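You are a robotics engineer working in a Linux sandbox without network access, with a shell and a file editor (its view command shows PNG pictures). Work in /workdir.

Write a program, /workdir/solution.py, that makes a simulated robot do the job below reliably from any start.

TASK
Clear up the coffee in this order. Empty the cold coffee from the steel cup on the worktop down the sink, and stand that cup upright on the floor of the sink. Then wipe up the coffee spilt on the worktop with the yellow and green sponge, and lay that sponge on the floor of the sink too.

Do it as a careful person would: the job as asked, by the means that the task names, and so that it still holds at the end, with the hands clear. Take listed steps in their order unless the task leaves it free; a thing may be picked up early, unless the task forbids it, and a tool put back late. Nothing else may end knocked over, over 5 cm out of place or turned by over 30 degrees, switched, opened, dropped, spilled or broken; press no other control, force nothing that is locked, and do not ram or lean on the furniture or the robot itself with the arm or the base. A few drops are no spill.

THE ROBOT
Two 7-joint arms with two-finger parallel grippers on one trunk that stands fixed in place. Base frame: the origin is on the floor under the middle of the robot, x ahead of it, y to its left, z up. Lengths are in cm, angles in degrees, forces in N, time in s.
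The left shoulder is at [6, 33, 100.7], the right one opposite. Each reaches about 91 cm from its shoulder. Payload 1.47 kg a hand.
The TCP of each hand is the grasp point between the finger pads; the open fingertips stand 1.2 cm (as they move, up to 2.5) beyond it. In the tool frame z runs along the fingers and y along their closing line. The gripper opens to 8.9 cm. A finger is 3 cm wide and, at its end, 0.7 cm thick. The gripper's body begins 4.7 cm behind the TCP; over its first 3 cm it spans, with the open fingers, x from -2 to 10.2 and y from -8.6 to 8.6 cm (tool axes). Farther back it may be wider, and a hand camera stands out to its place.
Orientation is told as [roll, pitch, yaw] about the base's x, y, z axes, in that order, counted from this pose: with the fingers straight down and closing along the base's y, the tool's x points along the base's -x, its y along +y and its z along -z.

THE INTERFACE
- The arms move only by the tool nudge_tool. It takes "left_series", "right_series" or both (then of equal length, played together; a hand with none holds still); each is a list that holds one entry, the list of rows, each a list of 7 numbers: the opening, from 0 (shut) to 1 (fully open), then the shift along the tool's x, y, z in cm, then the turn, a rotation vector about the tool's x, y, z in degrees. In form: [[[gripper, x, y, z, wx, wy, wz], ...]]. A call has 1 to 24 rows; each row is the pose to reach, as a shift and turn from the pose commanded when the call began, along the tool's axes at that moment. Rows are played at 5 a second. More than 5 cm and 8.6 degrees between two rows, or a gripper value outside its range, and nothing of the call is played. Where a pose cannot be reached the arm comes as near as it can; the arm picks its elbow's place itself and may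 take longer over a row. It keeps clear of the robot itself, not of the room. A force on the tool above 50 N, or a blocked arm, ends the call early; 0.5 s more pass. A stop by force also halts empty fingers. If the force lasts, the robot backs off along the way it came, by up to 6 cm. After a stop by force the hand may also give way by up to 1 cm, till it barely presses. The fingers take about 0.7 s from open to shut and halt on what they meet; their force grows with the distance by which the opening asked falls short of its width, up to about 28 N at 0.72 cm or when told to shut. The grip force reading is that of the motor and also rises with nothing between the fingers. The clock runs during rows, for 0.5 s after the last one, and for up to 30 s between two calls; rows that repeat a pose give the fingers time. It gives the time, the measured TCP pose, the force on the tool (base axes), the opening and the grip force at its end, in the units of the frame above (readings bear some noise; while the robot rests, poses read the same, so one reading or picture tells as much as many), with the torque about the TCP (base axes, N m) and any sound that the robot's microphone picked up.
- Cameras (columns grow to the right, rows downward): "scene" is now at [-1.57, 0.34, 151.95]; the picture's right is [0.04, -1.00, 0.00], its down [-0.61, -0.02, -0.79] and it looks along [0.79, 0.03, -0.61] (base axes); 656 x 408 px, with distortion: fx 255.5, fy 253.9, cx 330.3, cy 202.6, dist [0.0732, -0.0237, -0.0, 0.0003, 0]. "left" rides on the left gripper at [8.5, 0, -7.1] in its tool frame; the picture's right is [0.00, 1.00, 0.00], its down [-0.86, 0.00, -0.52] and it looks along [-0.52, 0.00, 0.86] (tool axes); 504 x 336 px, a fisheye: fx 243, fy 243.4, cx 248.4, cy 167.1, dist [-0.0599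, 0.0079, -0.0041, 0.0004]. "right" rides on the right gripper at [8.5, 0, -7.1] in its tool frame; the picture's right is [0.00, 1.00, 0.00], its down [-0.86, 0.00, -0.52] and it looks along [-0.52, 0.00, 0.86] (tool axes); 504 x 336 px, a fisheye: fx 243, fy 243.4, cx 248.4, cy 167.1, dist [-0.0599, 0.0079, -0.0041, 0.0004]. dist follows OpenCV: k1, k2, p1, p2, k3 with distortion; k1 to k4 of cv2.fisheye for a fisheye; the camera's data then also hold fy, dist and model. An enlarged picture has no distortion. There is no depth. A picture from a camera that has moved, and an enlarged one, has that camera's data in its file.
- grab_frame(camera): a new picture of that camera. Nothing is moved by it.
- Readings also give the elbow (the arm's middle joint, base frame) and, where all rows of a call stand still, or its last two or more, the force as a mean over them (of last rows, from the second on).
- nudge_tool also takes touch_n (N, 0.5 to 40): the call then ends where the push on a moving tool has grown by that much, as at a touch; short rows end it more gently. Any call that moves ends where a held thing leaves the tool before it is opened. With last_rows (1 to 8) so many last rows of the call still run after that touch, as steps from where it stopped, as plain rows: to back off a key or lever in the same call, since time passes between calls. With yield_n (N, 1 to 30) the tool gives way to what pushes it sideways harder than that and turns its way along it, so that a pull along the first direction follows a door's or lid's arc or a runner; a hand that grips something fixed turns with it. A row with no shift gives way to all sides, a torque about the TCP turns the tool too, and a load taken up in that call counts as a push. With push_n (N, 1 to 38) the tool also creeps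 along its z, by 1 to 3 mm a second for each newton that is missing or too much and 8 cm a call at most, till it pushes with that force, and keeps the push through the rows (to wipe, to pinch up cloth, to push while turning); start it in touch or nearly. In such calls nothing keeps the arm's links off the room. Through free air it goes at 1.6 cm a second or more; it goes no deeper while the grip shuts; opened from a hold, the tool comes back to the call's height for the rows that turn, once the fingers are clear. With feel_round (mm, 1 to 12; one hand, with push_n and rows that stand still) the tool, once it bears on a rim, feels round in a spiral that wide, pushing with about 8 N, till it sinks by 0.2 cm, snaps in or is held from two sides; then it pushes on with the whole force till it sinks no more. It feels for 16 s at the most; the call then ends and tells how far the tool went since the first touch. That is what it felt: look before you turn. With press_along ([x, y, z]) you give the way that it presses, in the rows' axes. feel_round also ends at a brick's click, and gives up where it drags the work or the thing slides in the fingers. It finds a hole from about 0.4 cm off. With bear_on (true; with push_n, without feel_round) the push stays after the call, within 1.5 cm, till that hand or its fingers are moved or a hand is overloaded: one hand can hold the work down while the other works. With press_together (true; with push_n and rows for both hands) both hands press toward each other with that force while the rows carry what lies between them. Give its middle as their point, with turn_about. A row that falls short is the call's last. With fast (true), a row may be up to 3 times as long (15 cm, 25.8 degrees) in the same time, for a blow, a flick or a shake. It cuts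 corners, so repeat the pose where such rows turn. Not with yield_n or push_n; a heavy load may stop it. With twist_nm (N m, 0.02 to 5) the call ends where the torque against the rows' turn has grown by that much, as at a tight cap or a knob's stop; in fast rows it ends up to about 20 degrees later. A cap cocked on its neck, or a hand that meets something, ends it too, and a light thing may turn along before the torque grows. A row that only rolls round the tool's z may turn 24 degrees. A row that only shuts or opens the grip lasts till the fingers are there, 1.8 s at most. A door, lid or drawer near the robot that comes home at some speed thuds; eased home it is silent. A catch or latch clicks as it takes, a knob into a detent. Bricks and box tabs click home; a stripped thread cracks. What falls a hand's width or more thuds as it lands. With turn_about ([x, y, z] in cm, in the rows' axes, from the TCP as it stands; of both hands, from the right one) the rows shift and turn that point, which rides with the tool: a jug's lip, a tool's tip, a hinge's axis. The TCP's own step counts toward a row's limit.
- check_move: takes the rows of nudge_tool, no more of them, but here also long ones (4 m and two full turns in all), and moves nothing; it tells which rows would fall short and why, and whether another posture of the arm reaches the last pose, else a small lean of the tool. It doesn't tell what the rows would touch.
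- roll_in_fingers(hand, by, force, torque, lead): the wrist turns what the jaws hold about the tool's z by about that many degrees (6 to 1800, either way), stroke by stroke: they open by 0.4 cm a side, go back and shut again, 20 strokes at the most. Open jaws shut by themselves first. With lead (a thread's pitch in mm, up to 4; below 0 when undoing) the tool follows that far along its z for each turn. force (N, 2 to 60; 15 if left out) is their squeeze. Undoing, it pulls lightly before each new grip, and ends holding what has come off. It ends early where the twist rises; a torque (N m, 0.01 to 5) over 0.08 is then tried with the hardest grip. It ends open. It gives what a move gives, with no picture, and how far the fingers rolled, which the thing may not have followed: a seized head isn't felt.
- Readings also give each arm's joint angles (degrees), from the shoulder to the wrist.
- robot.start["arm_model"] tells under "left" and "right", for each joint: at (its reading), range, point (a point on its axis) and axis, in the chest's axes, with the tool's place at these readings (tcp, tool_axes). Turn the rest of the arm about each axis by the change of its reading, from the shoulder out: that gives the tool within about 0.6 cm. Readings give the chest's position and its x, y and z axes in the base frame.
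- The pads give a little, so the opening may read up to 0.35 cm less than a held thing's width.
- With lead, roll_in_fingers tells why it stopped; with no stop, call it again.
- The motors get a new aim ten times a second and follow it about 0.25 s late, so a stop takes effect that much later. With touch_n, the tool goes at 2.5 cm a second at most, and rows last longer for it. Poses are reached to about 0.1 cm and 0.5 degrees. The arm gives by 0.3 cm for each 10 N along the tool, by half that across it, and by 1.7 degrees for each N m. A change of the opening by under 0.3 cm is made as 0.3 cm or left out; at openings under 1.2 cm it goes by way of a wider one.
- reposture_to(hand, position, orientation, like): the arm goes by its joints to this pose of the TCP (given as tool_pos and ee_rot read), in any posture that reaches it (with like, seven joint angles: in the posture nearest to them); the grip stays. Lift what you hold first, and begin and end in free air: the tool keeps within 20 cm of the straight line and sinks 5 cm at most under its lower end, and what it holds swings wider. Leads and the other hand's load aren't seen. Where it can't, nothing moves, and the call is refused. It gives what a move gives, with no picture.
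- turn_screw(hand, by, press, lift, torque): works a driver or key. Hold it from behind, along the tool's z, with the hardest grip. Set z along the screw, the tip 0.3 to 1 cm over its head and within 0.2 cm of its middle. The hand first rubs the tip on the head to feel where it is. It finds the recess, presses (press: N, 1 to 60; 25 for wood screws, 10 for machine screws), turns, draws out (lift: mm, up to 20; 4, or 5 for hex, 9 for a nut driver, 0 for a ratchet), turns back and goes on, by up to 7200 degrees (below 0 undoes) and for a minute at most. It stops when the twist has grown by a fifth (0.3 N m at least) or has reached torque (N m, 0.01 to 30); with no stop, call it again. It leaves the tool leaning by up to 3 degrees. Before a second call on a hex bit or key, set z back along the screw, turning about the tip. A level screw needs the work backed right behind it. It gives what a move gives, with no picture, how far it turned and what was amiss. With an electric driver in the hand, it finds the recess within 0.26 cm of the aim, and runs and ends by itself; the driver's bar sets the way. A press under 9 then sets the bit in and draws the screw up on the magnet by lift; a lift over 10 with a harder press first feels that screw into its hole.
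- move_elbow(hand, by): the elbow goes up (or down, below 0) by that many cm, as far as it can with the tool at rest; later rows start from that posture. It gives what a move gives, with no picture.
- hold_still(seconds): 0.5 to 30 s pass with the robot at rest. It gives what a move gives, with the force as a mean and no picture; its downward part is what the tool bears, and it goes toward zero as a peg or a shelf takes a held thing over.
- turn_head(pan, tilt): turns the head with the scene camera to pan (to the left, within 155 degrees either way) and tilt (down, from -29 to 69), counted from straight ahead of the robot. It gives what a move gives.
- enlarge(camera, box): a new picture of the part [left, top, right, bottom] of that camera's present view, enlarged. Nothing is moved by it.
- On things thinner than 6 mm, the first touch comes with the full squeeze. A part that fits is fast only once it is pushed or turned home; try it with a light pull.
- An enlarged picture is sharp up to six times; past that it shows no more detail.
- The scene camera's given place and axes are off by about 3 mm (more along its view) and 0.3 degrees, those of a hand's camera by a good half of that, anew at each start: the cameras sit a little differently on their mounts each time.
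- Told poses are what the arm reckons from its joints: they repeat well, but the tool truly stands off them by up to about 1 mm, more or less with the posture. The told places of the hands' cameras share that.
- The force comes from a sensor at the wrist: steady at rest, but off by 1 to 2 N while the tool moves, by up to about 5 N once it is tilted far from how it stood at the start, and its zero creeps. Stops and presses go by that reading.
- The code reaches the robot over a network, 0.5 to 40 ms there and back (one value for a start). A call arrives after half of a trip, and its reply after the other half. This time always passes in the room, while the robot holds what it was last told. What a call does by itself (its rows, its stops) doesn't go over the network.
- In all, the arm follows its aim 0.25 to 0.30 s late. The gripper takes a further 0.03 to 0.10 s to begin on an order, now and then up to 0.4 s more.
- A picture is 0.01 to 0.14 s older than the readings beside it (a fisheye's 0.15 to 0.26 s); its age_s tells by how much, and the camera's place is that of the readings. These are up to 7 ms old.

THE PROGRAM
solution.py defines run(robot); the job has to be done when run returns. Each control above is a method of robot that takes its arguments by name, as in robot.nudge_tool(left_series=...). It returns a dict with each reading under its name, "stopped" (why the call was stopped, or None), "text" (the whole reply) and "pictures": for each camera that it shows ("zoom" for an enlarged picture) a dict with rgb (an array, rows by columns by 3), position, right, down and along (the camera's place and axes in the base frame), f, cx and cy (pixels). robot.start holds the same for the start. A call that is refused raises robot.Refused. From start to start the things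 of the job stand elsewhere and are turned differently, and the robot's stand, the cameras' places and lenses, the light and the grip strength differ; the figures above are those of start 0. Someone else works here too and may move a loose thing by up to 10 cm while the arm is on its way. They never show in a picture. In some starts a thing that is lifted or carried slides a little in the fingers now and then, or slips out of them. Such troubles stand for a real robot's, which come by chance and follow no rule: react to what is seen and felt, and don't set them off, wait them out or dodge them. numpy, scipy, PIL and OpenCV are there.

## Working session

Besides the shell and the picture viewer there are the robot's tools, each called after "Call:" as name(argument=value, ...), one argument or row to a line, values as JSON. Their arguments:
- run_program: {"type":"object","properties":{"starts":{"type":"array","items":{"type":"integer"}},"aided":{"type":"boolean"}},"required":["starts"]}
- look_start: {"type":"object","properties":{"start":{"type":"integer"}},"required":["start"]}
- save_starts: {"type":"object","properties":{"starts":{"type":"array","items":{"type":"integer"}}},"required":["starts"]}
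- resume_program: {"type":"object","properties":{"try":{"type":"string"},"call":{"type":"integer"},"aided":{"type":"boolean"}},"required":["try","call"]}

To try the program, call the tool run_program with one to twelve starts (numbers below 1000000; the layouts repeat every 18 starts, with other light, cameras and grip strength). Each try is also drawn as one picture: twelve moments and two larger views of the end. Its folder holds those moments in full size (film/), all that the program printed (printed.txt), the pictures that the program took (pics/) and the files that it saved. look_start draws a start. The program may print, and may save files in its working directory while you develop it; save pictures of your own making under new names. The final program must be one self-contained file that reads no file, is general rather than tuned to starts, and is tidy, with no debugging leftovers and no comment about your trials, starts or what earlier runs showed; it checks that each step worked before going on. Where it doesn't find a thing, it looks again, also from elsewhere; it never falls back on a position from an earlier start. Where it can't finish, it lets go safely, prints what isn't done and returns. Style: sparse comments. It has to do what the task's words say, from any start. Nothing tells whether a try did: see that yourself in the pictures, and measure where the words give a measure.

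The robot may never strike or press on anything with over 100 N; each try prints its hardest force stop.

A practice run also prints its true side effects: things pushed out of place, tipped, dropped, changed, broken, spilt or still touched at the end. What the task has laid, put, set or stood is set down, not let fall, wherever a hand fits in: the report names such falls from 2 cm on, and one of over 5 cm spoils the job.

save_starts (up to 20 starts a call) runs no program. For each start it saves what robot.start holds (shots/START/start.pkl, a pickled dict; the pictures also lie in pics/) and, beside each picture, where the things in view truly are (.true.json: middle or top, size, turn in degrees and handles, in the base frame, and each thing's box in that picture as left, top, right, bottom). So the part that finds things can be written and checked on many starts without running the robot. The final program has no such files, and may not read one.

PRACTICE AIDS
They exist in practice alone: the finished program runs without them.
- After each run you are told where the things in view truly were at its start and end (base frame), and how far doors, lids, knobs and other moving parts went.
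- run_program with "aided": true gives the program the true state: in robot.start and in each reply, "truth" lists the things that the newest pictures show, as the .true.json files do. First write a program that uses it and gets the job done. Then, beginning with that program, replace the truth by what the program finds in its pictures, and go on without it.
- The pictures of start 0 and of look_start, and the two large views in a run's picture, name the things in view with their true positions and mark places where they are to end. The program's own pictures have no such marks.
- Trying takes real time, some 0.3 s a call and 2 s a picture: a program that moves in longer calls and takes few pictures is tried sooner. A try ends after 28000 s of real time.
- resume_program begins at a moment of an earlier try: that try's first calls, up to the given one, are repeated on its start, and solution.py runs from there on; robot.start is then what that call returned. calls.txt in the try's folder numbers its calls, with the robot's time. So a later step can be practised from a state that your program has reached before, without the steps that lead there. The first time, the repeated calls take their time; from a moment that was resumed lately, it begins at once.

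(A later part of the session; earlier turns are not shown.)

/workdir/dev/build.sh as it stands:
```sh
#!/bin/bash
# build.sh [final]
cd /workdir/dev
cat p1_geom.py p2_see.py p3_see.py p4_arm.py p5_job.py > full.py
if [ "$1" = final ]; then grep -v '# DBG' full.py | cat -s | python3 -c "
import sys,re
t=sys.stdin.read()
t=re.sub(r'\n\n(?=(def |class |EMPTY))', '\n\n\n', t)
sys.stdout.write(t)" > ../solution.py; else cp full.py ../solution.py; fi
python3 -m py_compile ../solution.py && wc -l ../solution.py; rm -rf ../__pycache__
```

```bash
cd /workdir; sed -n 330,640p solution.py
```

```text
    if (clear & ~close).any():
        tint -= np.median((red - blue)[clear & ~close])
    dbg("film", np.percentile(tint[close], [5, 50, 95, 99, 100]).round(3))  # DBG
    return plan.points[sum(plan.patches(close & (tint > least_tint), 1.0), np.zeros(close.shape)) > 0]


def is_bare(view, spot, radius):
    plan = Plan(view, at(spot, WORKTOP), 12, 0.2)
    close = np.linalg.norm(plan.points - at(spot, WORKTOP), axis=2) < radius
    return np.mean(np.hypot(*plan.colour())[close] > 0.18) < 0.05


class Arm:
    def __init__(self, robot, hand):
        self.robot, self.hand, self.reading = robot, hand, robot.start
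        self.side = 1 if hand == "left" else -1
        self.grip, self.load, self.has_been_in_sink = 1.0, None, False
        model = robot.start["arm_model"][hand]
        chest, frame = np.array(robot.start["chest position"]), np.array(robot.start["chest axes"])
        self.zero, self.limits = np.array(model["at"]), np.array(model["range"])
        self.pivots, self.axes = chest + model["point"] @ frame, model["axis"] @ frame
        self.tool = chest + model["tcp"] @ frame, (model["tool_axes"] @ frame).T

    def read(self, name):
        return np.array(self.reading[f"{self.hand}_{name}"], float)

    @property
    def position(self):
        return self.read("tool_pos")

    @property
    def rotation(self):
        return Rotation.from_euler("xyz", self.read("ee_rot"), degrees=True).as_matrix() @ REST

    @property
    def pose(self):
        return self.position, self.rotation

    def toward(self, point):
        return bearing(point[:2] - self.pivots[0, :2])

    def forward(self, joints):
        """The tool's pose, and each joint's pivot and axis."""
        spin, shift, pivots, axes = np.eye(3), np.zeros(3), [], []
        turns = Rotation.from_rotvec(self.axes * np.radians(joints - self.zero)[:, None]).as_matrix()
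        for pivot, axis, step in zip(self.pivots, self.axes, turns):
            pivots.append(spin @ pivot + shift)
            axes.append(spin @ axis)
            shift = shift + spin @ (pivot - step @ pivot)
            spin = spin @ step
        return spin @ self.tool[0] + shift, spin @ self.tool[1], np.array(pivots), np.array(axes)

    def posture(self, pose):
        """Joint angles for a pose with the elbow up and well bent, or None."""
        toward = self.toward(pose[0])
        roll = (bearing(pose[1][:, 0]) - toward + 180) % 360 - 180
        joints = np.array([-self.side * toward, 10, 0, 90, 0, 70, self.side * roll])
        for _ in range(60):
            position, rotation, pivots, axes = self.forward(joints)
            error = np.r_[pose[0] - position, 20 * Rotation.from_matrix(pose[1] @ rotation.T).as_rotvec()]
            if np.linalg.norm(error) < 0.05:
                return joints if joints[3] > 45 else None
            slope = np.vstack([np.cross(axes, position - pivots).T, 20 * axes.T])
            change = np.degrees(slope.T @ np.linalg.solve(slope @ slope.T + np.eye(6), error))
            joints = np.clip(joints + change / max(1, np.abs(change).max() / 15), *(self.limits + (2, -2)).T)
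        return None

    def reaches(self, *poses):
        return all(self.posture(pose) is not None for pose in poses)

    def look(self):
        return View(self.robot.grab_frame(camera=self.hand)["pictures"][self.hand])

    def swing(self, pose):
        """Goes through free air by the joints."""
        joints = self.posture(pose)
        if joints is None:
            raise Failed(f"the {self.hand} arm does not reach")
        orientation = Rotation.from_matrix(pose[1] @ REST).as_euler("xyz", degrees=True)
        self.reading = self.robot.reposture_to(hand=self.hand, position=pose[0].tolist(),
                                               orientation=orientation.tolist(), like=joints.tolist())
        self.log("swing")  # DBG
        self.check_arrival(pose[0])

    def log(self, what):  # DBG
        dbg(f"{self.reading['clock']:.1f} {self.hand[0]} {what}", self.position.round(1), self.read("joint angles").round().astype(int), "F", self.read("force"), "o", self.read("opening"), self.read("grip_force"), "STOP " + self.reading["stopped"] if self.reading["stopped"] else "", self.reading.get("sound") or "")  # DBG

    def check_arrival(self, position):
        if np.linalg.norm(self.position - position) > 2:
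            raise Failed(f"the {self.hand} arm was held up")

    def feels_load(self):
        return self.read("opening") > 3 and self.read("grip_force") > 2.5

    def play(self, positions, rotations, **options):
        position, rotation = self.pose
        rows = np.c_[np.full(len(positions), self.grip), (positions - position) @ rotation,
                     Rotation.from_matrix(rotation.T @ rotations).as_rotvec(degrees=True)]
        self.reading = self.robot.nudge_tool(**{f"{self.hand}_series": [rows.tolist()]}, **options)
        self.log(f"{len(rows)} {options or ''}")  # DBG
        if self.load and not self.feels_load():
            load, self.load = self.load, None
            raise Failed(f"the {load} slipped out of the fingers")

    def follow(self, poses, step, degrees, gentle=False, **options):
        """Runs along straight legs through the poses; False if it was stopped on the way."""
        positions, rotations = zip(self.pose, *poses)
        legs = [max(np.linalg.norm(b - a) / step, angle_between(r, s) / degrees, 1e-3)
                for a, b, r, s in zip(positions, positions[1:], rotations, rotations[1:])]
        marks = np.cumsum([0] + legs)
        count = int(np.ceil(marks[-1] * (1.5 if gentle else 1)))
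        calls = -(-count // 24)
        share = np.linspace(0, 1, -(-count // calls) + 1)[1:]
        if gentle:
            share = share ** 2 * (3 - 2 * share)
        for call in range(calls):
            times = np.minimum((call + share) / calls, 1) * marks[-1]
            points = np.transpose([np.interp(times, marks, axis) for axis in np.transpose(positions)])
            self.play(points, Slerp(marks, Rotation.from_matrix(rotations))(times).as_matrix(), **options)
            if self.reading["stopped"] or ("touch_n" in options and np.linalg.norm(self.position - points[-1]) > 0.35):
                return False
        return True

    def move(self, *poses, step=3.5, degrees=7.0, **options):
        for _ in range(2):
            if self.follow(poses, step, degrees, **options):
                break
            poses = poses[np.argmin([np.linalg.norm(p - self.position) for p, _ in poses]):]
        self.check_arrival(poses[-1][0])

    def feel(self, pose, force, step=0.5):
        """Goes toward a pose till it touches something; tells how far short it stopped."""
        self.follow([pose], step, 3.0, touch_n=force)
        return np.linalg.norm(self.position - pose[0])

    def set_grip(self, grip):
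        self.grip = grip
        self.play(self.position[None], self.rotation[None])

    def set_down(self, ground):
        """Lowers the load till it rests, and lets go."""
        position, rotation = self.pose
        height = ground + GRASP[self.load]
        if position[2] > height + 4:
            self.feel((at(position, height + 3), rotation), 6)
        for force in (3, 6):
            self.feel((at(position, height - 2.5), rotation), force, step=0.3)
            if self.position[2] < height + 1.2:
                break
        self.release()

    def release(self):
        self.load = None
        self.set_grip(1.0)

    def back_off(self, height):
        if self.position[2] < height - 0.5:
            self.move(backed(self.pose, height - self.position[2]), step=2.5)


EMPTY, STAND = "empty the cup down the sink", "stand the cup in the sink"
WIPE, LAY = "wipe up the spill", "lay the sponge in the sink"


class Job:
    def __init__(self, robot):
        self.robot = robot
        self.left, self.right = Arm(robot, "left"), Arm(robot, "right")
        self.to_do = [EMPTY, STAND, WIPE, LAY]
        self.sink = self.head = self.spills = None
        self.pours = 0

    def do(self):
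        self.park(self.right)
        self.park(self.left)
        self.locate_sink()
        self.persist(self.clear_cup)
        self.persist(self.clear_spill)

    def persist(self, step, tries=5):
        for remaining in reversed(range(tries)):
            try:
                return step()
            except Failed as trouble:
                if not remaining:
                    raise
                print(f"Trying again: {trouble}.")
                dbg("RETRY", trouble)  # DBG
                self.let_go()

    def let_go(self):
        """Sets down whatever is held and takes both hands away."""
        for arm, own_load in ((self.left, "cup"), (self.right, "sponge")):
            if arm.load == own_load and self.sink.holds(arm.position, -4):
                self.put_in_sink(arm)
            elif arm.load:
                arm.set_down(WORKTOP)
            elif arm.grip < 1:
                arm.release()
            self.park(arm)

    def park(self, arm):
        rest = np.array([29.0, 59 * arm.side, 120]), aim(45 * arm.side, 10)
        if np.linalg.norm(arm.position - rest[0]) < 1:
            return
        if self.sink and self.sink.holds(arm.position):
            arm.back_off(WORKTOP + 7)
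            arm.move(self.before_sink(arm.pose))
        elif self.sink:
            arm.back_off(WORKTOP + 16)
            arm.move(self.gate(arm))
        arm.swing(rest)

    def before_sink(self, pose):
        return self.sink.point(-19, self.sink.local(pose[0])[1], WORKTOP + 22), pose[1]

    def gate(self, arm):
        """Over the worktop's front edge: the arm swings no farther out than this, for the tap's sake."""
        if arm is self.left:
            return self.sink.pose(-24, -21, WORKTOP + 25, -30, 35)
        return self.sink.pose(-20, -62, WORKTOP + 25, 10, 22)

    def locate_sink(self):
        for pan, tilt in ((-8, 40), (12, 44), (-20, 36)):
            self.robot.turn_head(pan=pan, tilt=tilt)
            self.head = View(self.robot.grab_frame(camera="scene")["pictures"]["scene"])
            score, sink = find_sink(self.head, (66, 28), (18, 24), np.arange(-6, 6.1, 1.5))
            dbg("sink", round(score, 2), sink.middle, sink.yaw)  # DBG
            if score > 0.45:
                self.sink = sink
                return
        raise Failed("the sink was not found")

    def zoom(self, points):
        pixels = self.head.project(points).reshape(-1, 2)
        size = self.head.usable.shape[::-1]
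        box = np.r_[np.maximum(pixels.min(0), 0), np.minimum(pixels.max(0), size)]
        return View(self.robot.enlarge(camera="scene", box=box.astype(int).tolist())["pictures"]["zoom"])

    def worktop_views(self):
        """Pictures of the worktop right of the sink: by the head, then by the right hand from above."""
        yield self.zoom([self.sink.point(x, y, WORKTOP + z) for x in (-24, 30) for y in (-25, -96) for z in (0, 8)])
        for x, y in ((-14, -48), (-14, -72), (-3, -52)):
            self.right.swing(self.gate(self.right))
            self.right.move(self.sink.pose(x, y, WORKTOP + 27, 0, 35))
            yield self.right.look()

    def close_in(self, arm, thing, approach, find):
        """Steps down round a thing, aiming anew at each look, and starts over if the thing has moved."""
        stage = 0
        for _ in range(12):
            poses = approach(arm, thing)
            if stage < 2:
                arm.move(poses[stage])
            arrived = stage < 2 or arm.feel(poses[2], 4) < 0.8
            seen = find(arm.look(), thing)
            dbg("  seen", stage, None if seen is None else seen.round(1))  # DBG
            if seen is None and stage == 0:
                return False
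            if seen is not None and arrived and np.all(np.abs(seen - thing) < LEEWAY[stage][:len(seen)]):
                stage += 1
            else:
                arm.back_off(poses[0][0][2])
                stage = 0
            if stage == 3:
                return True
            thing = thing if seen is None else seen
        raise Failed("the fingers could not be set round it")

    def first_usable(self, arm, approaches):
        for poses in approaches:
            if all(map(self.sink.has_room, poses)) and arm.reaches(*poses):
                return poses
        raise OutOfReach(f"the {arm.hand} hand cannot get at it")

    def sink_place(self, arm):
        """The pose from which the arm lowers its load into the sink."""
        if arm is self.left:
            return self.sink.pose(-4.8, 2, WORKTOP, -80, CUP_LEAN)
        for x, y, heading, lean in ((-6.5, -21.5, 30, 0), (-5.5, -21.5, 40, 8), (-5, -21.5, 42, 15), (-4.8, -23, 42, 15)):
            above, below = (self.sink.pose(x, y, z, heading, lean) for z in (WORKTOP + 6, SINK_FLOOR + GRASP["sponge"]))
            if arm.reaches(above, below):
                break
        return above

    def under_tap(self):
        return self.sink.pose(-5.5, -5, WORKTOP + 2, -60, CUP_LEAN)

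    def put_in_sink(self, arm):
        arm.has_been_in_sink = True
        place = self.sink_place(arm)
        if arm.position[2] > WORKTOP and arm.load == "cup":
            arm.move(self.under_tap(), place)
            lean = np.clip(upright_lean(arm.look(), arm.pose), 0, CUP_LEAN)
            arm.move((place[0], aim(bearing(place[1][:, 0]), lean)))
        elif arm.position[2] > WORKTOP:
            arm.move(place)
        arm.set_down(SINK_FLOOR)

    def retake(self, arm, find, grasp):
        """Lifts the load out of the sink again if an earlier attempt left it at its place there."""
        if not arm.has_been_in_sink:
            return False
        place = self.sink_place(arm)
        lookout = backed(place, WORKTOP + 6 - place[0][2])
        arm.swing(self.before_sink(lookout))
        arm.move(lookout)
        thing = find(arm.look(), place[0], SINK_FLOOR, 5)
        if thing is None or not grasp(arm, thing):
            self.park(arm)
            return False
```

```bash
cd /workdir; sed -n 640,920p solution.py
```

```text
            return False
        arm.move((at(arm.position, WORKTOP + 1), arm.rotation), step=2)
        return True

    def clear_cup(self):
        if self.retake(self.left, cup_from_above, self.grasp_cup):
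            self.left.move(self.under_tap(), step=2)
        else:
            if self.take_cup() is self.right:
                self.bring_cup_nearer()
            self.carry_cup_to_sink()
        tipped = self.pour()
        covered = self.stand_cup()
        if covered > 0.5 or (self.pours < 3 and (tipped < 95 or covered > 0.05)):
            raise Failed("coffee stays in the cup")
        self.done(EMPTY, STAND)
        self.park(self.left)

    def cup_approach(self, arm, rim):
        def approach(shift, heading, lean):
            pose = rim + shift + (GRASP["cup"] - CUP_HEIGHT) * Z, aim(heading, lean)
            return [backed(pose, HOVER), backed(pose, NEAR), pose]

        heading = arm.toward(rim) if rim[2] > WORKTOP else bearing(self.sink_place(arm)[1][:, 0])
        if arm is self.right:
            return self.first_usable(arm, (approach(0, heading, lean) for lean in (20, 30, 40, 48)))
        ahead = turn(Z, heading) @ X   # brings the rim to the middle of the leaning fingers
        asides = (0,) if rim[2] > WORKTOP else (0, 0.6, -0.6)
        return self.first_usable(arm, (approach(ahead + aside * X, heading, CUP_LEAN) for aside in asides))

    def grasp_cup(self, arm, rim):
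        """Takes the cup if it is seen round this place."""
        def find(view, near):
            return cup_from_above(view, near, near[2] - CUP_HEIGHT, 12)

        if not self.close_in(arm, rim, self.cup_approach, find):
            return False
        arm.set_grip(0.0)
        if not (arm.feels_load() and 6 < arm.read("opening") < 7.7):
            raise Failed("the cup is not in the fingers")
        arm.load = "cup"
        arm.move((arm.position + 2 * Z, arm.rotation), step=1, gentle=True)
        return True

    def reach_for_cup(self, arm, rim):
        self.cup_approach(arm, rim)
        self.park(self.left if arm is self.right else self.right)
        arm.swing(self.gate(arm))
        if self.grasp_cup(arm, rim):
            return True
        self.park(arm)
        return False

    def take_cup(self):
        """Finds and lifts the cup, with the left hand where that reaches; tells with which."""
        middle = self.sink.point(1, -53, WORKTOP)
        for view in self.worktop_views():
            if view.fisheye:
                rims = [cup_from_above(view, middle, WORKTOP, 26)]
            else:
                rims = cup_candidates(view, middle, (27, 25))[:3]
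            dbg("cups", [None if r is None else r.round(1) for r in rims])  # DBG
            for rim in (r for r in rims if r is not None):
                for arm in (self.left, self.right):
                    try:
                        if self.reach_for_cup(arm, rim):
                            return arm
                        break
                    except OutOfReach:
                        self.park(arm)
        raise Failed("the cup was not found within reach")

    def bring_cup_nearer(self):
        """The right hand stands the cup beside the sink, where the left one takes it."""
        arm = self.right
        spots = [self.sink.point(x, y, WORKTOP) for y in (-43, -47) for x in (-2, -4, -6)]
        spots = [s for s in spots if self.left.reaches((s + (1, -2, GRASP["cup"]), aim(self.left.toward(s), CUP_LEAN)))]
        if not spots:
            raise Failed("there is no place that both hands reach")
        view = self.zoom([s + 12 * d for s in spots for d in (X, Y, -X, -Y)])
        spot = next((s for s in spots if is_bare(view, s, CUP_FOOT + 1)), spots[0])
        self.draw_cup_forward(arm)
        swung = turn(Z, arm.toward(spot) - bearing(arm.rotation[:, 0])) @ arm.rotation
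        arm.move((at(spot, arm.position[2]), swung), step=2, gentle=True)
        arm.set_down(WORKTOP)
        arm.back_off(WORKTOP + 16)
        if not self.reach_for_cup(self.left, spot + CUP_HEIGHT * Z):
            raise Failed("the cup is not where it was stood")

    def draw_cup_forward(self, arm):
        """Clear of what stands at the back of the worktop."""
        x, y, z = self.sink.local(arm.position)
        if x > 3:
            y = min(y, BESIDE_SINK) if arm is self.right else y
            arm.move((self.sink.point(0, y, z), arm.rotation), step=2, gentle=True)

    def carry_cup_to_sink(self):
        """Low over the worktop; at its edge the cup's weight has to be on the hand still."""
        arm = self.left
        lifted = arm.read("force")[2]
        self.draw_cup_forward(arm)
        x, y, z = self.sink.local(arm.position)
        if y < BESIDE_SINK - 2:
            arm.move((self.sink.point(np.clip(x, -5, -2), BESIDE_SINK, z), arm.rotation), step=2, gentle=True)
        if arm.read("force")[2] > lifted + 1.2:
            raise Failed("the cup slid down in the fingers")
        arm.has_been_in_sink = True
        arm.move(self.sink.pose(-6, -23, z, -35, CUP_LEAN), step=2, gentle=True)

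    def pour(self):
        """Tips the cup to the left, low over the drain and clear of the tap; tells by what angle."""
        arm = self.left
        swing = [self.sink.pose(-6, -23, WORKTOP + 3, -35 + 145 * t, CUP_LEAN * (1 - t) ** 2) for t in np.linspace(0, 1, 10)]
        tip = [self.sink.pose(x, -24, WORKTOP + z, 110, lean)
               for x, z, lean in ((-5.5, -1, -25), (-3.5, -2, -45), (-2.5, -1.5, -60), (-1.5, 1, -75), (-1, 3, -POUR))]
        way = swing + tip

        def come_back():
            reached = int(np.argmin([angle_between(arm.rotation, rotation) for _, rotation in way]))
            arm.move(*way[reached::-1])

        try:
            arm.move(way[0], step=1.5, gentle=True)
            arm.move(*swing[1:], degrees=6)
            arm.move(*tip, degrees=3)
            self.robot.hold_still(seconds=2)
            tipped = POUR + upright_lean(arm.look(), arm.pose)
            come_back()
        except Failed:
            come_back()
            raise
        self.pours += 1
        return tipped

    def stand_cup(self):
        """Tells how much of the cup's bottom is still covered with coffee."""
        arm = self.left
        self.put_in_sink(arm)
        place = arm.position
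        arm.back_off(WORKTOP + 3)
        view = arm.look()
        rim = cup_from_above(view, place, SINK_FLOOR, 8)
        if rim is None:
            raise Failed("the cup is not seen standing in the sink")
        dbg("coffee", coffee_share(view, rim).round(2), self.sink.local(rim).round(1))  # DBG
        return coffee_share(view, rim)

    def clear_spill(self):
        if self.spills is None:
            self.spills = self.locate_spills()
        if not self.retake(self.right, find_sponge, self.grasp_sponge):
            self.take_sponge()
            while self.spills:
                self.wipe_up(self.spills[0])
                self.spills.pop(0)
            self.done(WIPE)
            self.right.has_been_in_sink = True
            self.right.move(self.sink.pose(-9, -38, WORKTOP + 5.5, 20, 0))
        self.lay_sponge()

    def locate_spills(self):
        for view in self.worktop_views():
            spills = find_spills(view, self.sink)
            dbg("spills", [(s.min(0)[:2].round(1), s.max(0)[:2].round(1)) for s in spills])  # DBG
            if spills:
                return spills
        raise Failed("the spill was not found")

    def sponge_approach(self, arm, sponge):
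        grasp = at(sponge, sponge[2] + GRASP["sponge"])
        toward = arm.toward(grasp)

        def pose(lean):
            return grasp, aim(toward, lean) @ aim(toward).T @ aim(sponge[3])

        slant = 12 if grasp[2] > WORKTOP else 0
        return self.first_usable(arm, ([backed(pose(lean + slant), HOVER), backed(pose(lean), NEAR), pose(lean)]
                                       for lean in (0, 10, 20, 30, 40)))

    def grasp_sponge(self, arm, sponge):
        """Takes the sponge across its width if it is seen round this place."""
        def facing(seen, usual):
            if seen is not None:
                seen[3] = usual + (seen[3] - usual + 90) % 180 - 90
            return seen

        def find(view, near):
            return facing(find_sponge(view, near, near[2], 12), np.clip(near[3], 40, 65))

        if not self.close_in(arm, facing(sponge, 55), self.sponge_approach, find):
            return False
        arm.set_grip(0.45)
        if not arm.feels_load():
            raise Failed("the sponge is not in the fingers")
        arm.load = "sponge"
        arm.move((arm.position + 2 * Z, arm.rotation), step=1)
        return True

    def take_sponge(self):
        arm = self.right
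        for view in self.worktop_views():
            sponge = find_sponge(view, self.sink.point(0, -64, WORKTOP), WORKTOP, (20, 28))
            dbg("sponge", None if sponge is None else sponge.round(1))  # DBG
            if sponge is not None:
                arm.swing(self.gate(arm))
                if self.grasp_sponge(arm, sponge):
                    break
                self.park(arm)
        else:
            raise Failed("the sponge was not found")
        if angle_between(arm.rotation, aim(bearing(arm.rotation[:, 0]))) > 5:
            # Taken at a slant from afar: it is laid nearer and taken again from straight above.
            nearer = at(arm.pivots[0], arm.position[2]) + 63 * turn(Z, arm.toward(arm.position)) @ X
            arm.move((nearer, arm.rotation), step=2)
            arm.set_down(WORKTOP)
            arm.back_off(WORKTOP + GRASP["sponge"] + HOVER)
            if not self.grasp_sponge(arm, np.r_[at(nearer, WORKTOP), bearing(arm.rotation[:, 0])]):
                raise Failed("the sponge is not where it was laid")

    def wipe_up(self, spill):
        arm, stain = self.right, spill
        low, high = spill.min(0), spill.max(0)
        aside = np.array([(low[0] + high[0]) / 2, low[1] - 10, WORKTOP + 5.5])
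        corners = [(x, y, WORKTOP) for x in (low[0] - 8, high[0] + 8) for y in (low[1] - 8, high[1] + 8)]
        for least_tint in (0.02, 0.02, 0.025, 0.03, 0.04, 0.05):
            self.wipe(stain)
            arm.move((at(arm.position, aside[2]), aim(0)), (aside, aim(0)))
            stain = find_film(self.zoom(corners), spill, least_tint)
            arm.look()  # DBG
            if not len(stain):
                return
        raise Failed("coffee stays on the worktop")

    def wipe(self, stain):
        """Slow strokes to and fro in overlapping lanes, pressing lightly."""
        arm = self.right
        (front, right, _), (back, left, _) = stain.min(0), stain.max(0)
        spare = max(back - front - 5, 0)
        lanes = (front + back) / 2 + np.linspace(-spare, spare, int(np.ceil(spare / 4)) + 1) / 2
        start = lanes[0], right - 2
        arm.move((at(start, WORKTOP + GRASP["sponge"] + 2), aim(0)))
        if arm.feel((at(start, WORKTOP + 1.5), aim(0)), 4, step=0.3) < 0.2:
            raise Failed("the sponge does not bear on the worktop")
        for lane in lanes:
            for y in (left + 0.5, right - 1):
                height = arm.position[2]
                arm.move((np.array([lane, arm.position[1], height]), aim(0)), (np.array([lane, y, height]), aim(0)),
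                         step=0.65, push_n=7)

    def lay_sponge(self):
        arm = self.right
        self.put_in_sink(arm)
        place = arm.position
        arm.back_off(WORKTOP + 3)
        if find_sponge(arm.look(), place, SINK_FLOOR, 6) is None:
            raise Failed("the sponge is not seen lying in the sink")
        self.done(LAY)
        self.park(arm)

    def done(self, *steps):
        self.to_do = [step for step in self.to_do if step not in steps]


def run(robot):
    job = Job(robot)
    try:
        job.do()
    except (Failed, robot.Refused) as trouble:
        print(f"Stopped: {trouble}.")
        try:
            job.let_go()
        except (Failed, robot.Refused) as more:
            print(f"The hands could not be cleared: {more}.")
    print("Not done: " + ", ".join(job.to_do) + "." if job.to_do else "All done.")
```

```bash
cd /workdir; dev/build.sh; cat dev/brief.sh; ls runs
```

```text
913 ../solution.py
#!/bin/bash
# brief.sh runs/NNN
for d in "$@"; do echo -n "$(basename $d): "; grep -E "^in hand|^coffee|^film|RETRY|ring" $d/log.txt | sed 's/in hand/H/; s/ring //; s/film \[.* \([-0-9.]\+\) *\]/f\1/; s/  */ /g' | tr '\n' '|' | cut -c1-420; grep -E "^[0-9.]+ l " $d/log.txt | awk '{for(i=1;i<=NF;i++) if($i=="o" && $(i+1)>6 && $(i+1)<8) a[n++]=$(i+1)"/"$(i+2)} END{printf "   grip %s .. %s\n",a[0],a[n-1]}'; done
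002_start0
003_start0
004_start0
005_start0
006_start10
006_start12
006_start19
006_start2
006_start3
006_start31
006_start33
006_start35
006_start4
006_start6
006_start8
006_start9
007_start37
007_start38
007_start48
008_start40
008_start41
008_start42
008_start45
008_start55
008_start56
009_start54
009_start57
009_start61
009_start62
009_start64
009_start65
009_start67
009_start68
009_start69
009_start70
009_start71
010_start56
010_start65
010_start72
010_start74
011_start56
011_start72
011_start75
011_start76
011_start77
011_start78
011_start79
011_start80
011_start81
011_start82
011_start84
011_start85
```

Call:
run_program(
  starts=[100,101,102,103,104,105,106,107,108,109,110,111],
)

```text
start 100: the program ran to its end; ended at 173 s after 80 calls; force stops 0; side effects: none; picture: runs/012_start100/film.png
truly, at the start (base frame, cm): steel cup middle [64.7, -21.6, 91.8], turned 79.0 degrees; kitchen sink middle [61.5, 28.5, 78.5], turned -90.0 degrees; kitchen sink top [57.0, 28.5, 70.2], turned -90.0 degrees; sponge middle [46.4, -44.7, 89.6]; tap spout middle [72.3, 16.8, 113.6], turned to 0.0 degrees (shut -35.0, open 70.0); green rag middle [46.0, -15.1, 88.1], its own corners [[39.5, -9.1, 88.1], [42.8, -23.4, 88.1], [52.5, -21.1, 88.1], [49.1, -6.9, 88.1]], 100% lying open
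truly, at the end (base frame, cm): steel cup middle [55.9, 31.8, 74.0], turned 40.0 degrees; kitchen sink middle [61.5, 28.5, 78.5], turned -90.0 degrees; kitchen sink top [57.0, 28.5, 70.2], turned -90.0 degrees; sponge middle [54.1, 7.3, 71.8]; pink rimmed food box middle [54.0, 69.3, 96.9], turned -90.0 degrees; mint dish cloth middle [55.2, 70.8, 97.9], its own corners [[47.9, 74.2, 101.5], [49.0, 66.0, 93.2], [59.4, 66.7, 101.7], [61.0, 73.8, 101.0]], 71% lying open; steel rice bowl middle [51.5, 80.5, 95.4], turned -90.0 degrees; drinking flask cap middle [64.5, 77.8, 109.4], turned -90.0 degrees; long spoon middle [69.6, 68.0, 103.6], turned -90.0 degrees; empty drinking flask middle [64.5, 77.6, 101.6], turned -90.0 degrees; long spoon middle [71.0, 68.0, 103.6], turned -90.0 degrees
truly, parts that move: tap spout turns from -35 (shut) to 70 (open) degrees: 0 at the start, 0 to 0 on the way, 0 at the end; tap lever turns from 0 (shut) to 55 (open) degrees: 0 at the start, 0 to 0 on the way, 0 at the end; top kitchen drawer slides from 0 (shut) to 400 (open) mm: 0 at the start, 0 to 0 on the way, 0 at the end; dish soap pump slides from 0 (shut) to 12 (open) mm: -0 at the start, -0 to -0 on the way, -0 at the end; right sink cupboard door turns from 0 (shut) to 100 (open) degrees: 0 at the start, 0 to 0 on the way, 0 at the end; left sink cupboard door turns from 0 (shut) to 100 (open) degrees: 0 at the start, 0 to 0 on the way, 0 at the end
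All done.

start 101: the program ran to its end; ended at 167 s after 78 calls; force stops 0; side effects: none; picture: runs/012_start101/film.png
truly, at the start (base frame, cm): steel cup middle [65.7, -17.8, 91.8], turned 147.0 degrees; kitchen sink middle [66.5, 28.5, 78.5], turned -90.0 degrees; kitchen sink top [62.0, 28.5, 70.2], turned -90.0 degrees; sponge middle [61.3, -50.8, 89.6]; green rag middle [51.0, -15.1, 88.1], its own corners [[44.5, -9.1, 88.1], [47.8, -23.4, 88.1], [57.5, -21.1, 88.1], [54.1, -6.9, 88.1]], 100% lying open; tap spout middle [77.3, 16.8, 113.6], turned to 0.0 degrees (shut -35.0, open 70.0)
truly, at the end (base frame, cm): steel cup middle [61.4, 31.6, 74.0], turned 107.0 degrees; kitchen sink middle [66.5, 28.5, 78.5], turned -90.0 degrees; kitchen sink top [62.0, 28.5, 70.2], turned -90.0 degrees; sponge middle [59.6, 7.0, 71.8]; pink rimmed food box middle [59.0, 69.3, 96.9], turned -90.0 degrees; mint dish cloth middle [60.2, 70.8, 97.9], its own corners [[52.9, 74.2, 101.5], [54.0, 66.0, 93.2], [64.4, 66.7, 101.7], [66.0, 73.8, 101.0]], 71% lying open; steel rice bowl middle [56.5, 80.5, 95.4], turned -90.0 degrees
truly, parts that move: tap spout turns from -35 (shut) to 70 (open) degrees: 0 at the start, 0 to 0 on the way, 0 at the end; tap lever turns from 0 (shut) to 55 (open) degrees: 0 at the start, 0 to 0 on the way, 0 at the end; top kitchen drawer slides from 0 (shut) to 400 (open) mm: 0 at the start, 0 to 0 on the way, 0 at the end; dish soap pump slides from 0 (shut) to 12 (open) mm: -0 at the start, -0 to -0 on the way, -0 at the end; right sink cupboard door turns from 0 (shut) to 100 (open) degrees: 0 at the start, 0 to 0 on the way, 0 at the end; left sink cupboard door turns from 0 (shut) to 100 (open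) degrees: 0 at the start, 0 to 0 on the way, 0 at the end
All done.

start 102: the program ran to its end; ended at 221 s after 112 calls; force stops 0; side effects: none; picture: runs/012_start102/film.png
truly, at the start (base frame, cm): steel cup middle [72.5, -25.9, 91.8], turned 117.0 degrees; kitchen sink middle [71.5, 23.5, 78.5], turned -90.0 degrees; sponge middle [76.7, -48.3, 89.6]; green rag middle [56.0, -20.1, 88.1], its own corners [[49.5, -14.1, 88.1], [52.8, -28.4, 88.1], [62.5, -26.1, 88.1], [59.1, -11.9, 88.1]], 100% lying open; tap spout middle [82.3, 11.8, 113.6], turned to 0.0 degrees (shut -35.0, open 70.0)
truly, at the end (base frame, cm): steel cup middle [66.6, 26.3, 74.0], turned 79.0 degrees; kitchen sink middle [71.5, 23.5, 78.5], turned -90.0 degrees; kitchen sink top [67.0, 23.5, 70.2], turned -90.0 degrees; sponge middle [66.6, 2.3, 71.8]; pink rimmed food box middle [64.0, 64.3, 96.9], turned -90.0 degrees; mint dish cloth middle [65.2, 65.8, 97.9], its own corners [[57.9, 69.2, 101.5], [59.0, 61.0, 93.2], [69.4, 61.7, 101.7], [71.0, 68.8, 101.0]], 71% lying open; steel rice bowl middle [61.5, 75.5, 95.4], turned -90.0 degrees
truly, parts that move: tap spout turns from -35 (shut) to 70 (open) degrees: 0 at the start, 0 to 0 on the way, 0 at the end; tap lever turns from 0 (shut) to 55 (open) degrees: 0 at the start, 0 to 0 on the way, 0 at the end; top kitchen drawer slides from 0 (shut) to 400 (open) mm: 0 at the start, 0 to 0 on the way, 0 at the end; dish soap pump slides from 0 (shut) to 12 (open) mm: -0 at the start, -0 to -0 on the way, -0 at the end; right sink cupboard door turns from 0 (shut) to 100 (open) degrees: 0 at the start, 0 to 0 on the way, 0 at the end; left sink cupboard door turns from 0 (shut) to 100 (open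) degrees: 0 at the start, 0 to 0 on the way, 0 at the end
All done.

start 103: the program ran to its end; ended at 167 s after 78 calls; force stops 0; side effects: none; picture: runs/012_start103/film.png
truly, at the start (base frame, cm): steel cup middle [68.7, -14.3, 91.8], turned -135.0 degrees; kitchen sink middle [66.5, 28.5, 78.5], turned -90.0 degrees; kitchen sink top [62.0, 28.5, 70.2], turned -90.0 degrees; sponge middle [67.2, -38.1, 89.6]; green rag middle [51.0, -15.1, 88.1], its own corners [[44.5, -9.1, 88.1], [47.8, -23.4, 88.1], [57.5, -21.1, 88.1], [54.1, -6.9, 88.1]], 100% lying open; tap spout middle [77.3, 16.8, 113.6], turned to 0.0 degrees (shut -35.0, open 70.0)
truly, at the end (base frame, cm): steel cup middle [60.3, 31.5, 74.0], turned 174.0 degrees; kitchen sink middle [66.5, 28.5, 78.5], turned -90.0 degrees; kitchen sink top [62.0, 28.5, 70.2], turned -90.0 degrees; sponge middle [58.7, 6.7, 71.8]; pink rimmed food box middle [59.0, 69.3, 96.9], turned -90.0 degrees; mint dish cloth middle [60.2, 70.8, 97.9], its own corners [[52.9, 74.2, 101.5], [54.0, 66.0, 93.2], [64.4, 66.7, 101.7], [66.0, 73.8, 101.0]], 71% lying open; steel rice bowl middle [56.5, 80.5, 95.4], turned -90.0 degrees
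truly, parts that move: tap spout turns from -35 (shut) to 70 (open) degrees: 0 at the start, 0 to 0 on the way, 0 at the end; tap lever turns from 0 (shut) to 55 (open) degrees: 0 at the start, 0 to 0 on the way, 0 at the end; top kitchen drawer slides from 0 (shut) to 400 (open) mm: 0 at the start, 0 to 0 on the way, 0 at the end; dish soap pump slides from 0 (shut) to 12 (open) mm: -0 at the start, -0 to -0 on the way, -0 at the end; right sink cupboard door turns from 0 (shut) to 100 (open) degrees: 0 at the start, 0 to 0 on the way, 0 at the end; left sink cupboard door turns from 0 (shut) to 100 (open) degrees: 0 at the start, 0 to 0 on the way, 0 at the end
All done.

start 104: the program ran to its end; ended at 171 s after 77 calls; force stops 0; side effects: none; picture: runs/012_start104/film.png
truly, at the start (base frame, cm): steel cup middle [66.5, -16.5, 91.8], turned 15.0 degrees; kitchen sink middle [66.5, 23.5, 78.5], turned -90.0 degrees; kitchen sink top [62.0, 23.5, 70.2], turned -90.0 degrees; sponge middle [62.0, -55.4, 89.6]; green rag middle [51.0, -20.1, 88.1], its own corners [[44.5, -14.1, 88.1], [47.8, -28.4, 88.1], [57.5, -26.1, 88.1], [54.1, -11.9, 88.1]], 100% lying open
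truly, at the end (base frame, cm): steel cup middle [61.2, 26.4, 74.0], turned -13.0 degrees; kitchen sink middle [66.5, 23.5, 78.5], turned -90.0 degrees; kitchen sink top [62.0, 23.5, 70.2], turned -90.0 degrees; sponge middle [59.9, 1.5, 71.8]; pink rimmed food box middle [59.0, 64.3, 96.9], turned -90.0 degrees; mint dish cloth middle [60.2, 65.8, 97.9], its own corners [[52.9, 69.2, 101.5], [54.0, 61.0, 93.2], [64.4, 61.7, 101.7], [66.0, 68.8, 101.0]], 71% lying open; steel rice bowl middle [56.5, 75.5, 95.4], turned -90.0 degrees; drinking flask cap middle [69.5, 72.8, 109.4], turned -90.0 degrees; steel cup middle [55.0, 86.5, 96.5], turned -90.0 degrees
truly, parts that move: tap spout turns from -35 (shut) to 70 (open) degrees: 0 at the start, 0 to 0 on the way, 0 at the end; tap lever turns from 0 (shut) to 55 (open) degrees: 0 at the start, 0 to 0 on the way, 0 at the end; dish soap pump slides from 0 (shut) to 12 (open) mm: -0 at the start, -0 to -0 on the way, -0 at the end; right sink cupboard door turns from 0 (shut) to 100 (open) degrees: 0 at the start, 0 to 0 on the way, 0 at the end; left sink cupboard door turns from 0 (shut) to 100 (open) degrees: 0 at the start, 0 to 0 on the way, 0 at the end; top kitchen drawer slides from 0 (shut) to 400 (open) mm: 0 at the start, 0 to 0 on the way, 0 at the end
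All done.

start 105: the program ran to its end; ended at 170 s after 78 calls; force stops 0; side effects: none; picture: runs/012_start105/film.png
truly, at the start (base frame, cm): steel cup middle [64.4, -15.6, 91.8], turned -146.0 degrees; kitchen sink middle [66.5, 33.5, 78.5], turned -90.0 degrees; kitchen sink top [62.0, 33.5, 70.2], turned -90.0 degrees; sponge middle [53.3, -42.5, 89.6]; green rag middle [51.0, -10.1, 88.1], its own corners [[44.5, -4.1, 88.1], [47.8, -18.4, 88.1], [57.5, -16.1, 88.1], [54.1, -1.9, 88.1]], 100% lying open; tap spout middle [77.3, 21.8, 113.6], turned to 0.0 degrees (shut -35.0, open 70.0)
truly, at the end (base frame, cm): steel cup middle [61.6, 36.4, 74.0], turned 170.0 degrees; kitchen sink middle [66.5, 33.5, 78.5], turned -90.0 degrees; kitchen sink top [62.0, 33.5, 70.2], turned -90.0 degrees; sponge middle [61.2, 12.0, 71.8]; pink rimmed food box middle [59.0, 74.3, 96.9], turned -90.0 degrees; mint dish cloth middle [60.2, 75.8, 97.9], its own corners [[52.9, 79.2, 101.5], [54.0, 71.0, 93.2], [64.4, 71.7, 101.7], [66.0, 78.8, 101.0]], 71% lying open
truly, parts that move: tap spout turns from -35 (shut) to 70 (open) degrees: 0 at the start, 0 to 0 on the way, 0 at the end; tap lever turns from 0 (shut) to 55 (open) degrees: 0 at the start, 0 to 0 on the way, 0 at the end; top kitchen drawer slides from 0 (shut) to 400 (open) mm: 0 at the start, 0 to 0 on the way, 0 at the end; dish soap pump slides from 0 (shut) to 12 (open) mm: -0 at the start, -0 to -0 on the way, -0 at the end; right sink cupboard door turns from 0 (shut) to 100 (open) degrees: 0 at the start, 0 to 0 on the way, 0 at the end; left sink cupboard door turns from 0 (shut) to 100 (open) degrees: 0 at the start, 0 to 0 on the way, 0 at the end
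All done.

start 106: the program ran to its end; ended at 169 s after 78 calls; force stops 0; side effects: none; picture: runs/012_start106/film.png
truly, at the start (base frame, cm): steel cup middle [59.7, -16.4, 91.8], turned 95.0 degrees; kitchen sink middle [61.5, 33.5, 78.5], turned -90.0 degrees; kitchen sink top [57.0, 33.5, 70.2], turned -90.0 degrees; sponge middle [62.3, -34.3, 89.6]; green rag middle [46.0, -10.1, 88.1], its own corners [[39.5, -4.1, 88.1], [42.8, -18.4, 88.1], [52.5, -16.1, 88.1], [49.1, -1.9, 88.1]], 100% lying open; tap spout middle [72.3, 21.8, 113.6], turned to 0.0 degrees (shut -35.0, open 70.0)
truly, at the end (base frame, cm): steel cup middle [56.6, 36.4, 74.0], turned 58.0 degrees; kitchen sink middle [61.5, 33.5, 78.5], turned -90.0 degrees; kitchen sink top [57.0, 33.5, 70.2], turned -90.0 degrees; sponge middle [54.8, 11.6, 71.8]; pink rimmed food box middle [54.0, 74.3, 96.9], turned -90.0 degrees; mint dish cloth middle [55.2, 75.8, 97.9], its own corners [[47.9, 79.2, 101.5], [49.0, 71.0, 93.2], [59.4, 71.7, 101.7], [61.0, 78.8, 101.0]], 71% lying open; steel rice bowl middle [51.5, 85.5, 95.4], turned -90.0 degrees; drinking flask cap middle [64.5, 82.8, 109.4], turned -90.0 degrees; long spoon middle [69.6, 73.0, 103.6], turned -90.0 degrees
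truly, parts that move: tap spout turns from -35 (shut) to 70 (open) degrees: 0 at the start, 0 to 0 on the way, 0 at the end; tap lever turns from 0 (shut) to 55 (open) degrees: 0 at the start, 0 to 0 on the way, 0 at the end; top kitchen drawer slides from 0 (shut) to 400 (open) mm: 0 at the start, 0 to 0 on the way, 0 at the end; dish soap pump slides from 0 (shut) to 12 (open) mm: -0 at the start, -0 to -0 on the way, -0 at the end; right sink cupboard door turns from 0 (shut) to 100 (open) degrees: 0 at the start, 0 to 0 on the way, 0 at the end; left sink cupboard door turns from 0 (shut) to 100 (open) degrees: 0 at the start, 0 to 0 on the way, 0 at the end
All done.

start 107: the program ran to its end; ended at 171 s after 78 calls; force stops 0; side effects: none; picture: runs/012_start107/film.png
truly, at the start (base frame, cm): steel cup middle [61.9, -18.8, 91.8], turned -98.0 degrees; kitchen sink middle [61.5, 33.5, 78.5], turned -90.0 degrees; kitchen sink top [57.0, 33.5, 70.2], turned -90.0 degrees; sponge middle [47.7, -47.1, 89.6]; green rag middle [46.0, -10.1, 88.1], its own corners [[39.5, -4.1, 88.1], [42.8, -18.4, 88.1], [52.5, -16.1, 88.1], [49.1, -1.9, 88.1]], 100% lying open; tap spout middle [72.3, 21.8, 113.6], turned to 0.0 degrees (shut -35.0, open 70.0)
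truly, at the end (base frame, cm): steel cup middle [56.3, 36.2, 74.0], turned -136.0 degrees; kitchen sink middle [61.5, 33.5, 78.5], turned -90.0 degrees; kitchen sink top [57.0, 33.5, 70.2], turned -90.0 degrees; sponge middle [54.8, 11.8, 71.8]; pink rimmed food box middle [54.0, 74.3, 96.9], turned -90.0 degrees; mint dish cloth middle [55.2, 75.8, 97.9], its own corners [[47.9, 79.2, 101.5], [49.0, 71.0, 93.2], [59.4, 71.7, 101.7], [61.0, 78.8, 101.0]], 71% lying open; steel rice bowl middle [51.5, 85.5, 95.4], turned -90.0 degrees; drinking flask cap middle [64.5, 82.8, 109.4], turned -90.0 degrees; long spoon middle [69.6, 73.0, 103.6], turned -90.0 degrees
truly, parts that move: tap spout turns from -35 (shut) to 70 (open) degrees: 0 at the start, 0 to 0 on the way, 0 at the end; tap lever turns from 0 (shut) to 55 (open) degrees: 0 at the start, 0 to 0 on the way, 0 at the end; top kitchen drawer slides from 0 (shut) to 400 (open) mm: 0 at the start, 0 to 0 on the way, 0 at the end; dish soap pump slides from 0 (shut) to 12 (open) mm: -0 at the start, -0 to -0 on the way, -0 at the end; right sink cupboard door turns from 0 (shut) to 100 (open) degrees: 0 at the start, 0 to 0 on the way, 0 at the end; left sink cupboard door turns from 0 (shut) to 100 (open) degrees: 0 at the start, 0 to 0 on the way, 0 at the end
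All done.

start 108: the program ran to its end; ended at 169 s after 78 calls; force stops 0; side effects: none; picture: runs/012_start108/film.png
truly, at the start (base frame, cm): steel cup middle [63.5, -22.1, 91.8], turned 107.0 degrees; kitchen sink middle [66.5, 28.5, 78.5], turned -90.0 degrees; kitchen sink top [62.0, 28.5, 70.2], turned -90.0 degrees; sponge middle [57.0, -51.6, 89.6]
truly, at the end (base frame, cm): steel cup middle [61.9, 31.4, 74.0], turned 77.0 degrees; kitchen sink middle [66.5, 28.5, 78.5], turned -90.0 degrees; kitchen sink top [62.0, 28.5, 70.2], turned -90.0 degrees; sponge middle [60.0, 7.1, 71.8]; pink rimmed food box middle [59.0, 69.3, 96.9], turned -90.0 degrees; mint dish cloth middle [60.2, 70.8, 97.9], its own corners [[52.9, 74.2, 101.5], [54.0, 66.0, 93.2], [64.4, 66.7, 101.7], [66.0, 73.8, 101.0]], 71% lying open; steel rice bowl middle [56.5, 80.5, 95.4], turned -90.0 degrees
truly, parts that move: tap spout turns from -35 (shut) to 70 (open) degrees: 0 at the start, 0 to 0 on the way, 0 at the end; tap lever turns from 0 (shut) to 55 (open) degrees: 0 at the start, 0 to 0 on the way, 0 at the end; top kitchen drawer slides from 0 (shut) to 400 (open) mm: 0 at the start, 0 to 0 on the way, 0 at the end; dish soap pump slides from 0 (shut) to 12 (open) mm: -0 at the start, -0 to -0 on the way, -0 at the end; right sink cupboard door turns from 0 (shut) to 100 (open) degrees: 0 at the start, 0 to 0 on the way, 0 at the end; left sink cupboard door turns from 0 (shut) to 100 (open) degrees: 0 at the start, 0 to 0 on the way, 0 at the end
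All done.

start 109: the program ran to its end; ended at 167 s after 78 calls; force stops 0; side effects: none; picture: runs/012_start109/film.png
truly, at the start (base frame, cm): steel cup middle [68.8, -14.2, 91.8], turned 113.0 degrees; kitchen sink middle [66.5, 28.5, 78.5], turned -90.0 degrees; kitchen sink top [62.0, 28.5, 70.2], turned -90.0 degrees; sponge middle [59.4, -52.5, 89.6]; green rag middle [51.0, -15.1, 88.1], its own corners [[44.5, -9.1, 88.1], [47.8, -23.4, 88.1], [57.5, -21.1, 88.1], [54.1, -6.9, 88.1]], 100% lying open; tap spout middle [77.3, 16.8, 113.6], turned to 0.0 degrees (shut -35.0, open 70.0)
truly, at the end (base frame, cm): steel cup middle [61.1, 31.7, 74.0], turned 72.0 degrees; kitchen sink middle [66.5, 28.5, 78.5], turned -90.0 degrees; kitchen sink top [62.0, 28.5, 70.2], turned -90.0 degrees; sponge middle [58.6, 7.4, 71.8]; pink rimmed food box middle [59.0, 69.3, 96.9], turned -90.0 degrees; mint dish cloth middle [60.2, 70.8, 97.9], its own corners [[52.9, 74.2, 101.5], [54.0, 66.0, 93.2], [64.4, 66.7, 101.7], [66.0, 73.8, 101.0]], 71% lying open; steel rice bowl middle [56.5, 80.5, 95.4], turned -90.0 degrees
truly, parts that move: tap spout turns from -35 (shut) to 70 (open) degrees: 0 at the start, 0 to 0 on the way, 0 at the end; tap lever turns from 0 (shut) to 55 (open) degrees: 0 at the start, 0 to 0 on the way, 0 at the end; top kitchen drawer slides from 0 (shut) to 400 (open) mm: 0 at the start, 0 to 0 on the way, 0 at the end; dish soap pump slides from 0 (shut) to 12 (open) mm: -0 at the start, -0 to -0 on the way, -0 at the end; right sink cupboard door turns from 0 (shut) to 100 (open) degrees: 0 at the start, 0 to 0 on the way, 0 at the end; left sink cupboard door turns from 0 (shut) to 100 (open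) degrees: 0 at the start, 0 to 0 on the way, 0 at the end
All done.

start 110: the program ran to its end; ended at 193 s after 94 calls; force stops 0; side effects: none; picture: runs/012_start110/film.png
truly, at the start (base frame, cm): steel cup middle [87.1, -11.9, 91.8], turned 139.0 degrees; kitchen sink middle [66.5, 23.5, 78.5], turned -90.0 degrees; kitchen sink top [62.0, 23.5, 70.2], turned -90.0 degrees; sponge middle [64.7, -50.6, 89.6]; green rag middle [51.0, -20.1, 88.1], its own corners [[44.5, -14.1, 88.1], [47.8, -28.4, 88.1], [57.5, -26.0, 88.1], [54.1, -11.9, 88.1]], 100% lying open; tap spout middle [77.3, 11.8, 113.6], turned to 0.0 degrees (shut -35.0, open 70.0)
truly, at the end (base frame, cm): steel cup middle [61.2, 26.5, 74.0], turned 80.0 degrees; kitchen sink middle [66.5, 23.5, 78.5], turned -90.0 degrees; kitchen sink top [62.0, 23.5, 70.2], turned -90.0 degrees; sponge middle [59.3, 1.7, 71.8]; pink rimmed food box middle [59.0, 64.3, 96.9], turned -90.0 degrees; mint dish cloth middle [60.2, 65.8, 97.9], its own corners [[52.9, 69.2, 101.5], [54.0, 61.0, 93.2], [64.4, 61.7, 101.7], [66.0, 68.9, 101.0]], 71% lying open; steel rice bowl middle [56.5, 75.5, 95.4], turned -90.0 degrees; drinking flask cap middle [69.5, 72.8, 109.4], turned -90.0 degrees; steel cup middle [55.0, 86.5, 96.5], turned -90.0 degrees
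truly, parts that move: tap spout turns from -35 (shut) to 70 (open) degrees: 0 at the start, 0 to 0 on the way, 0 at the end; tap lever turns from 0 (shut) to 55 (open) degrees: 0 at the start, 0 to 0 on the way, 0 at the end; top kitchen drawer slides from 0 (shut) to 400 (open) mm: 0 at the start, 0 to 0 on the way, 0 at the end; dish soap pump slides from 0 (shut) to 12 (open) mm: -0 at the start, -0 to -0 on the way, -0 at the end; right sink cupboard door turns from 0 (shut) to 100 (open) degrees: 0 at the start, 0 to 0 on the way, 0 at the end; left sink cupboard door turns from 0 (shut) to 100 (open) degrees: 0 at the start, 0 to 0 on the way, 0 at the end
All done.

start 111: the program ran to its end; ended at 192 s after 93 calls; force stops 0; side effects: none; picture: runs/012_start111/film.png
truly, at the start (base frame, cm): steel cup middle [71.1, -19.0, 91.8], turned 40.0 degrees; kitchen sink middle [71.5, 28.5, 78.5], turned -90.0 degrees; sponge middle [66.9, -53.3, 89.6]; green rag middle [56.0, -15.1, 88.1], its own corners [[49.5, -9.1, 88.1], [52.8, -23.4, 88.1], [62.5, -21.1, 88.1], [59.1, -6.9, 88.1]], 100% lying open
truly, at the end (base frame, cm): steel cup middle [66.4, 31.7, 74.0], turned -1.0 degrees; kitchen sink middle [71.5, 28.5, 78.5], turned -90.0 degrees; kitchen sink top [67.0, 28.5, 70.2], turned -90.0 degrees; sponge middle [66.1, 7.3, 71.8]; pink rimmed food box middle [64.0, 69.3, 96.9], turned -90.0 degrees; mint dish cloth middle [65.2, 70.8, 97.9], its own corners [[57.9, 74.2, 101.5], [59.0, 66.0, 93.2], [69.4, 66.7, 101.7], [71.0, 73.8, 101.0]], 71% lying open
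truly, parts that move: tap lever turns from 0 (shut) to 55 (open) degrees: 0 at the start, 0 to 0 on the way, 0 at the end; tap spout turns from -35 (shut) to 70 (open) degrees: 0 at the start, 0 to 0 on the way, 0 at the end; top kitchen drawer slides from 0 (shut) to 400 (open) mm: 0 at the start, 0 to 0 on the way, 0 at the end; dish soap pump slides from 0 (shut) to 12 (open) mm: -0 at the start, -0 to -0 on the way, -0 at the end; right sink cupboard door turns from 0 (shut) to 100 (open) degrees: 0 at the start, 0 to 0 on the way, 0 at the end; left sink cupboard door turns from 0 (shut) to 100 (open) degrees: 0 at the start, 0 to 0 on the way, 0 at the end
All done.
```

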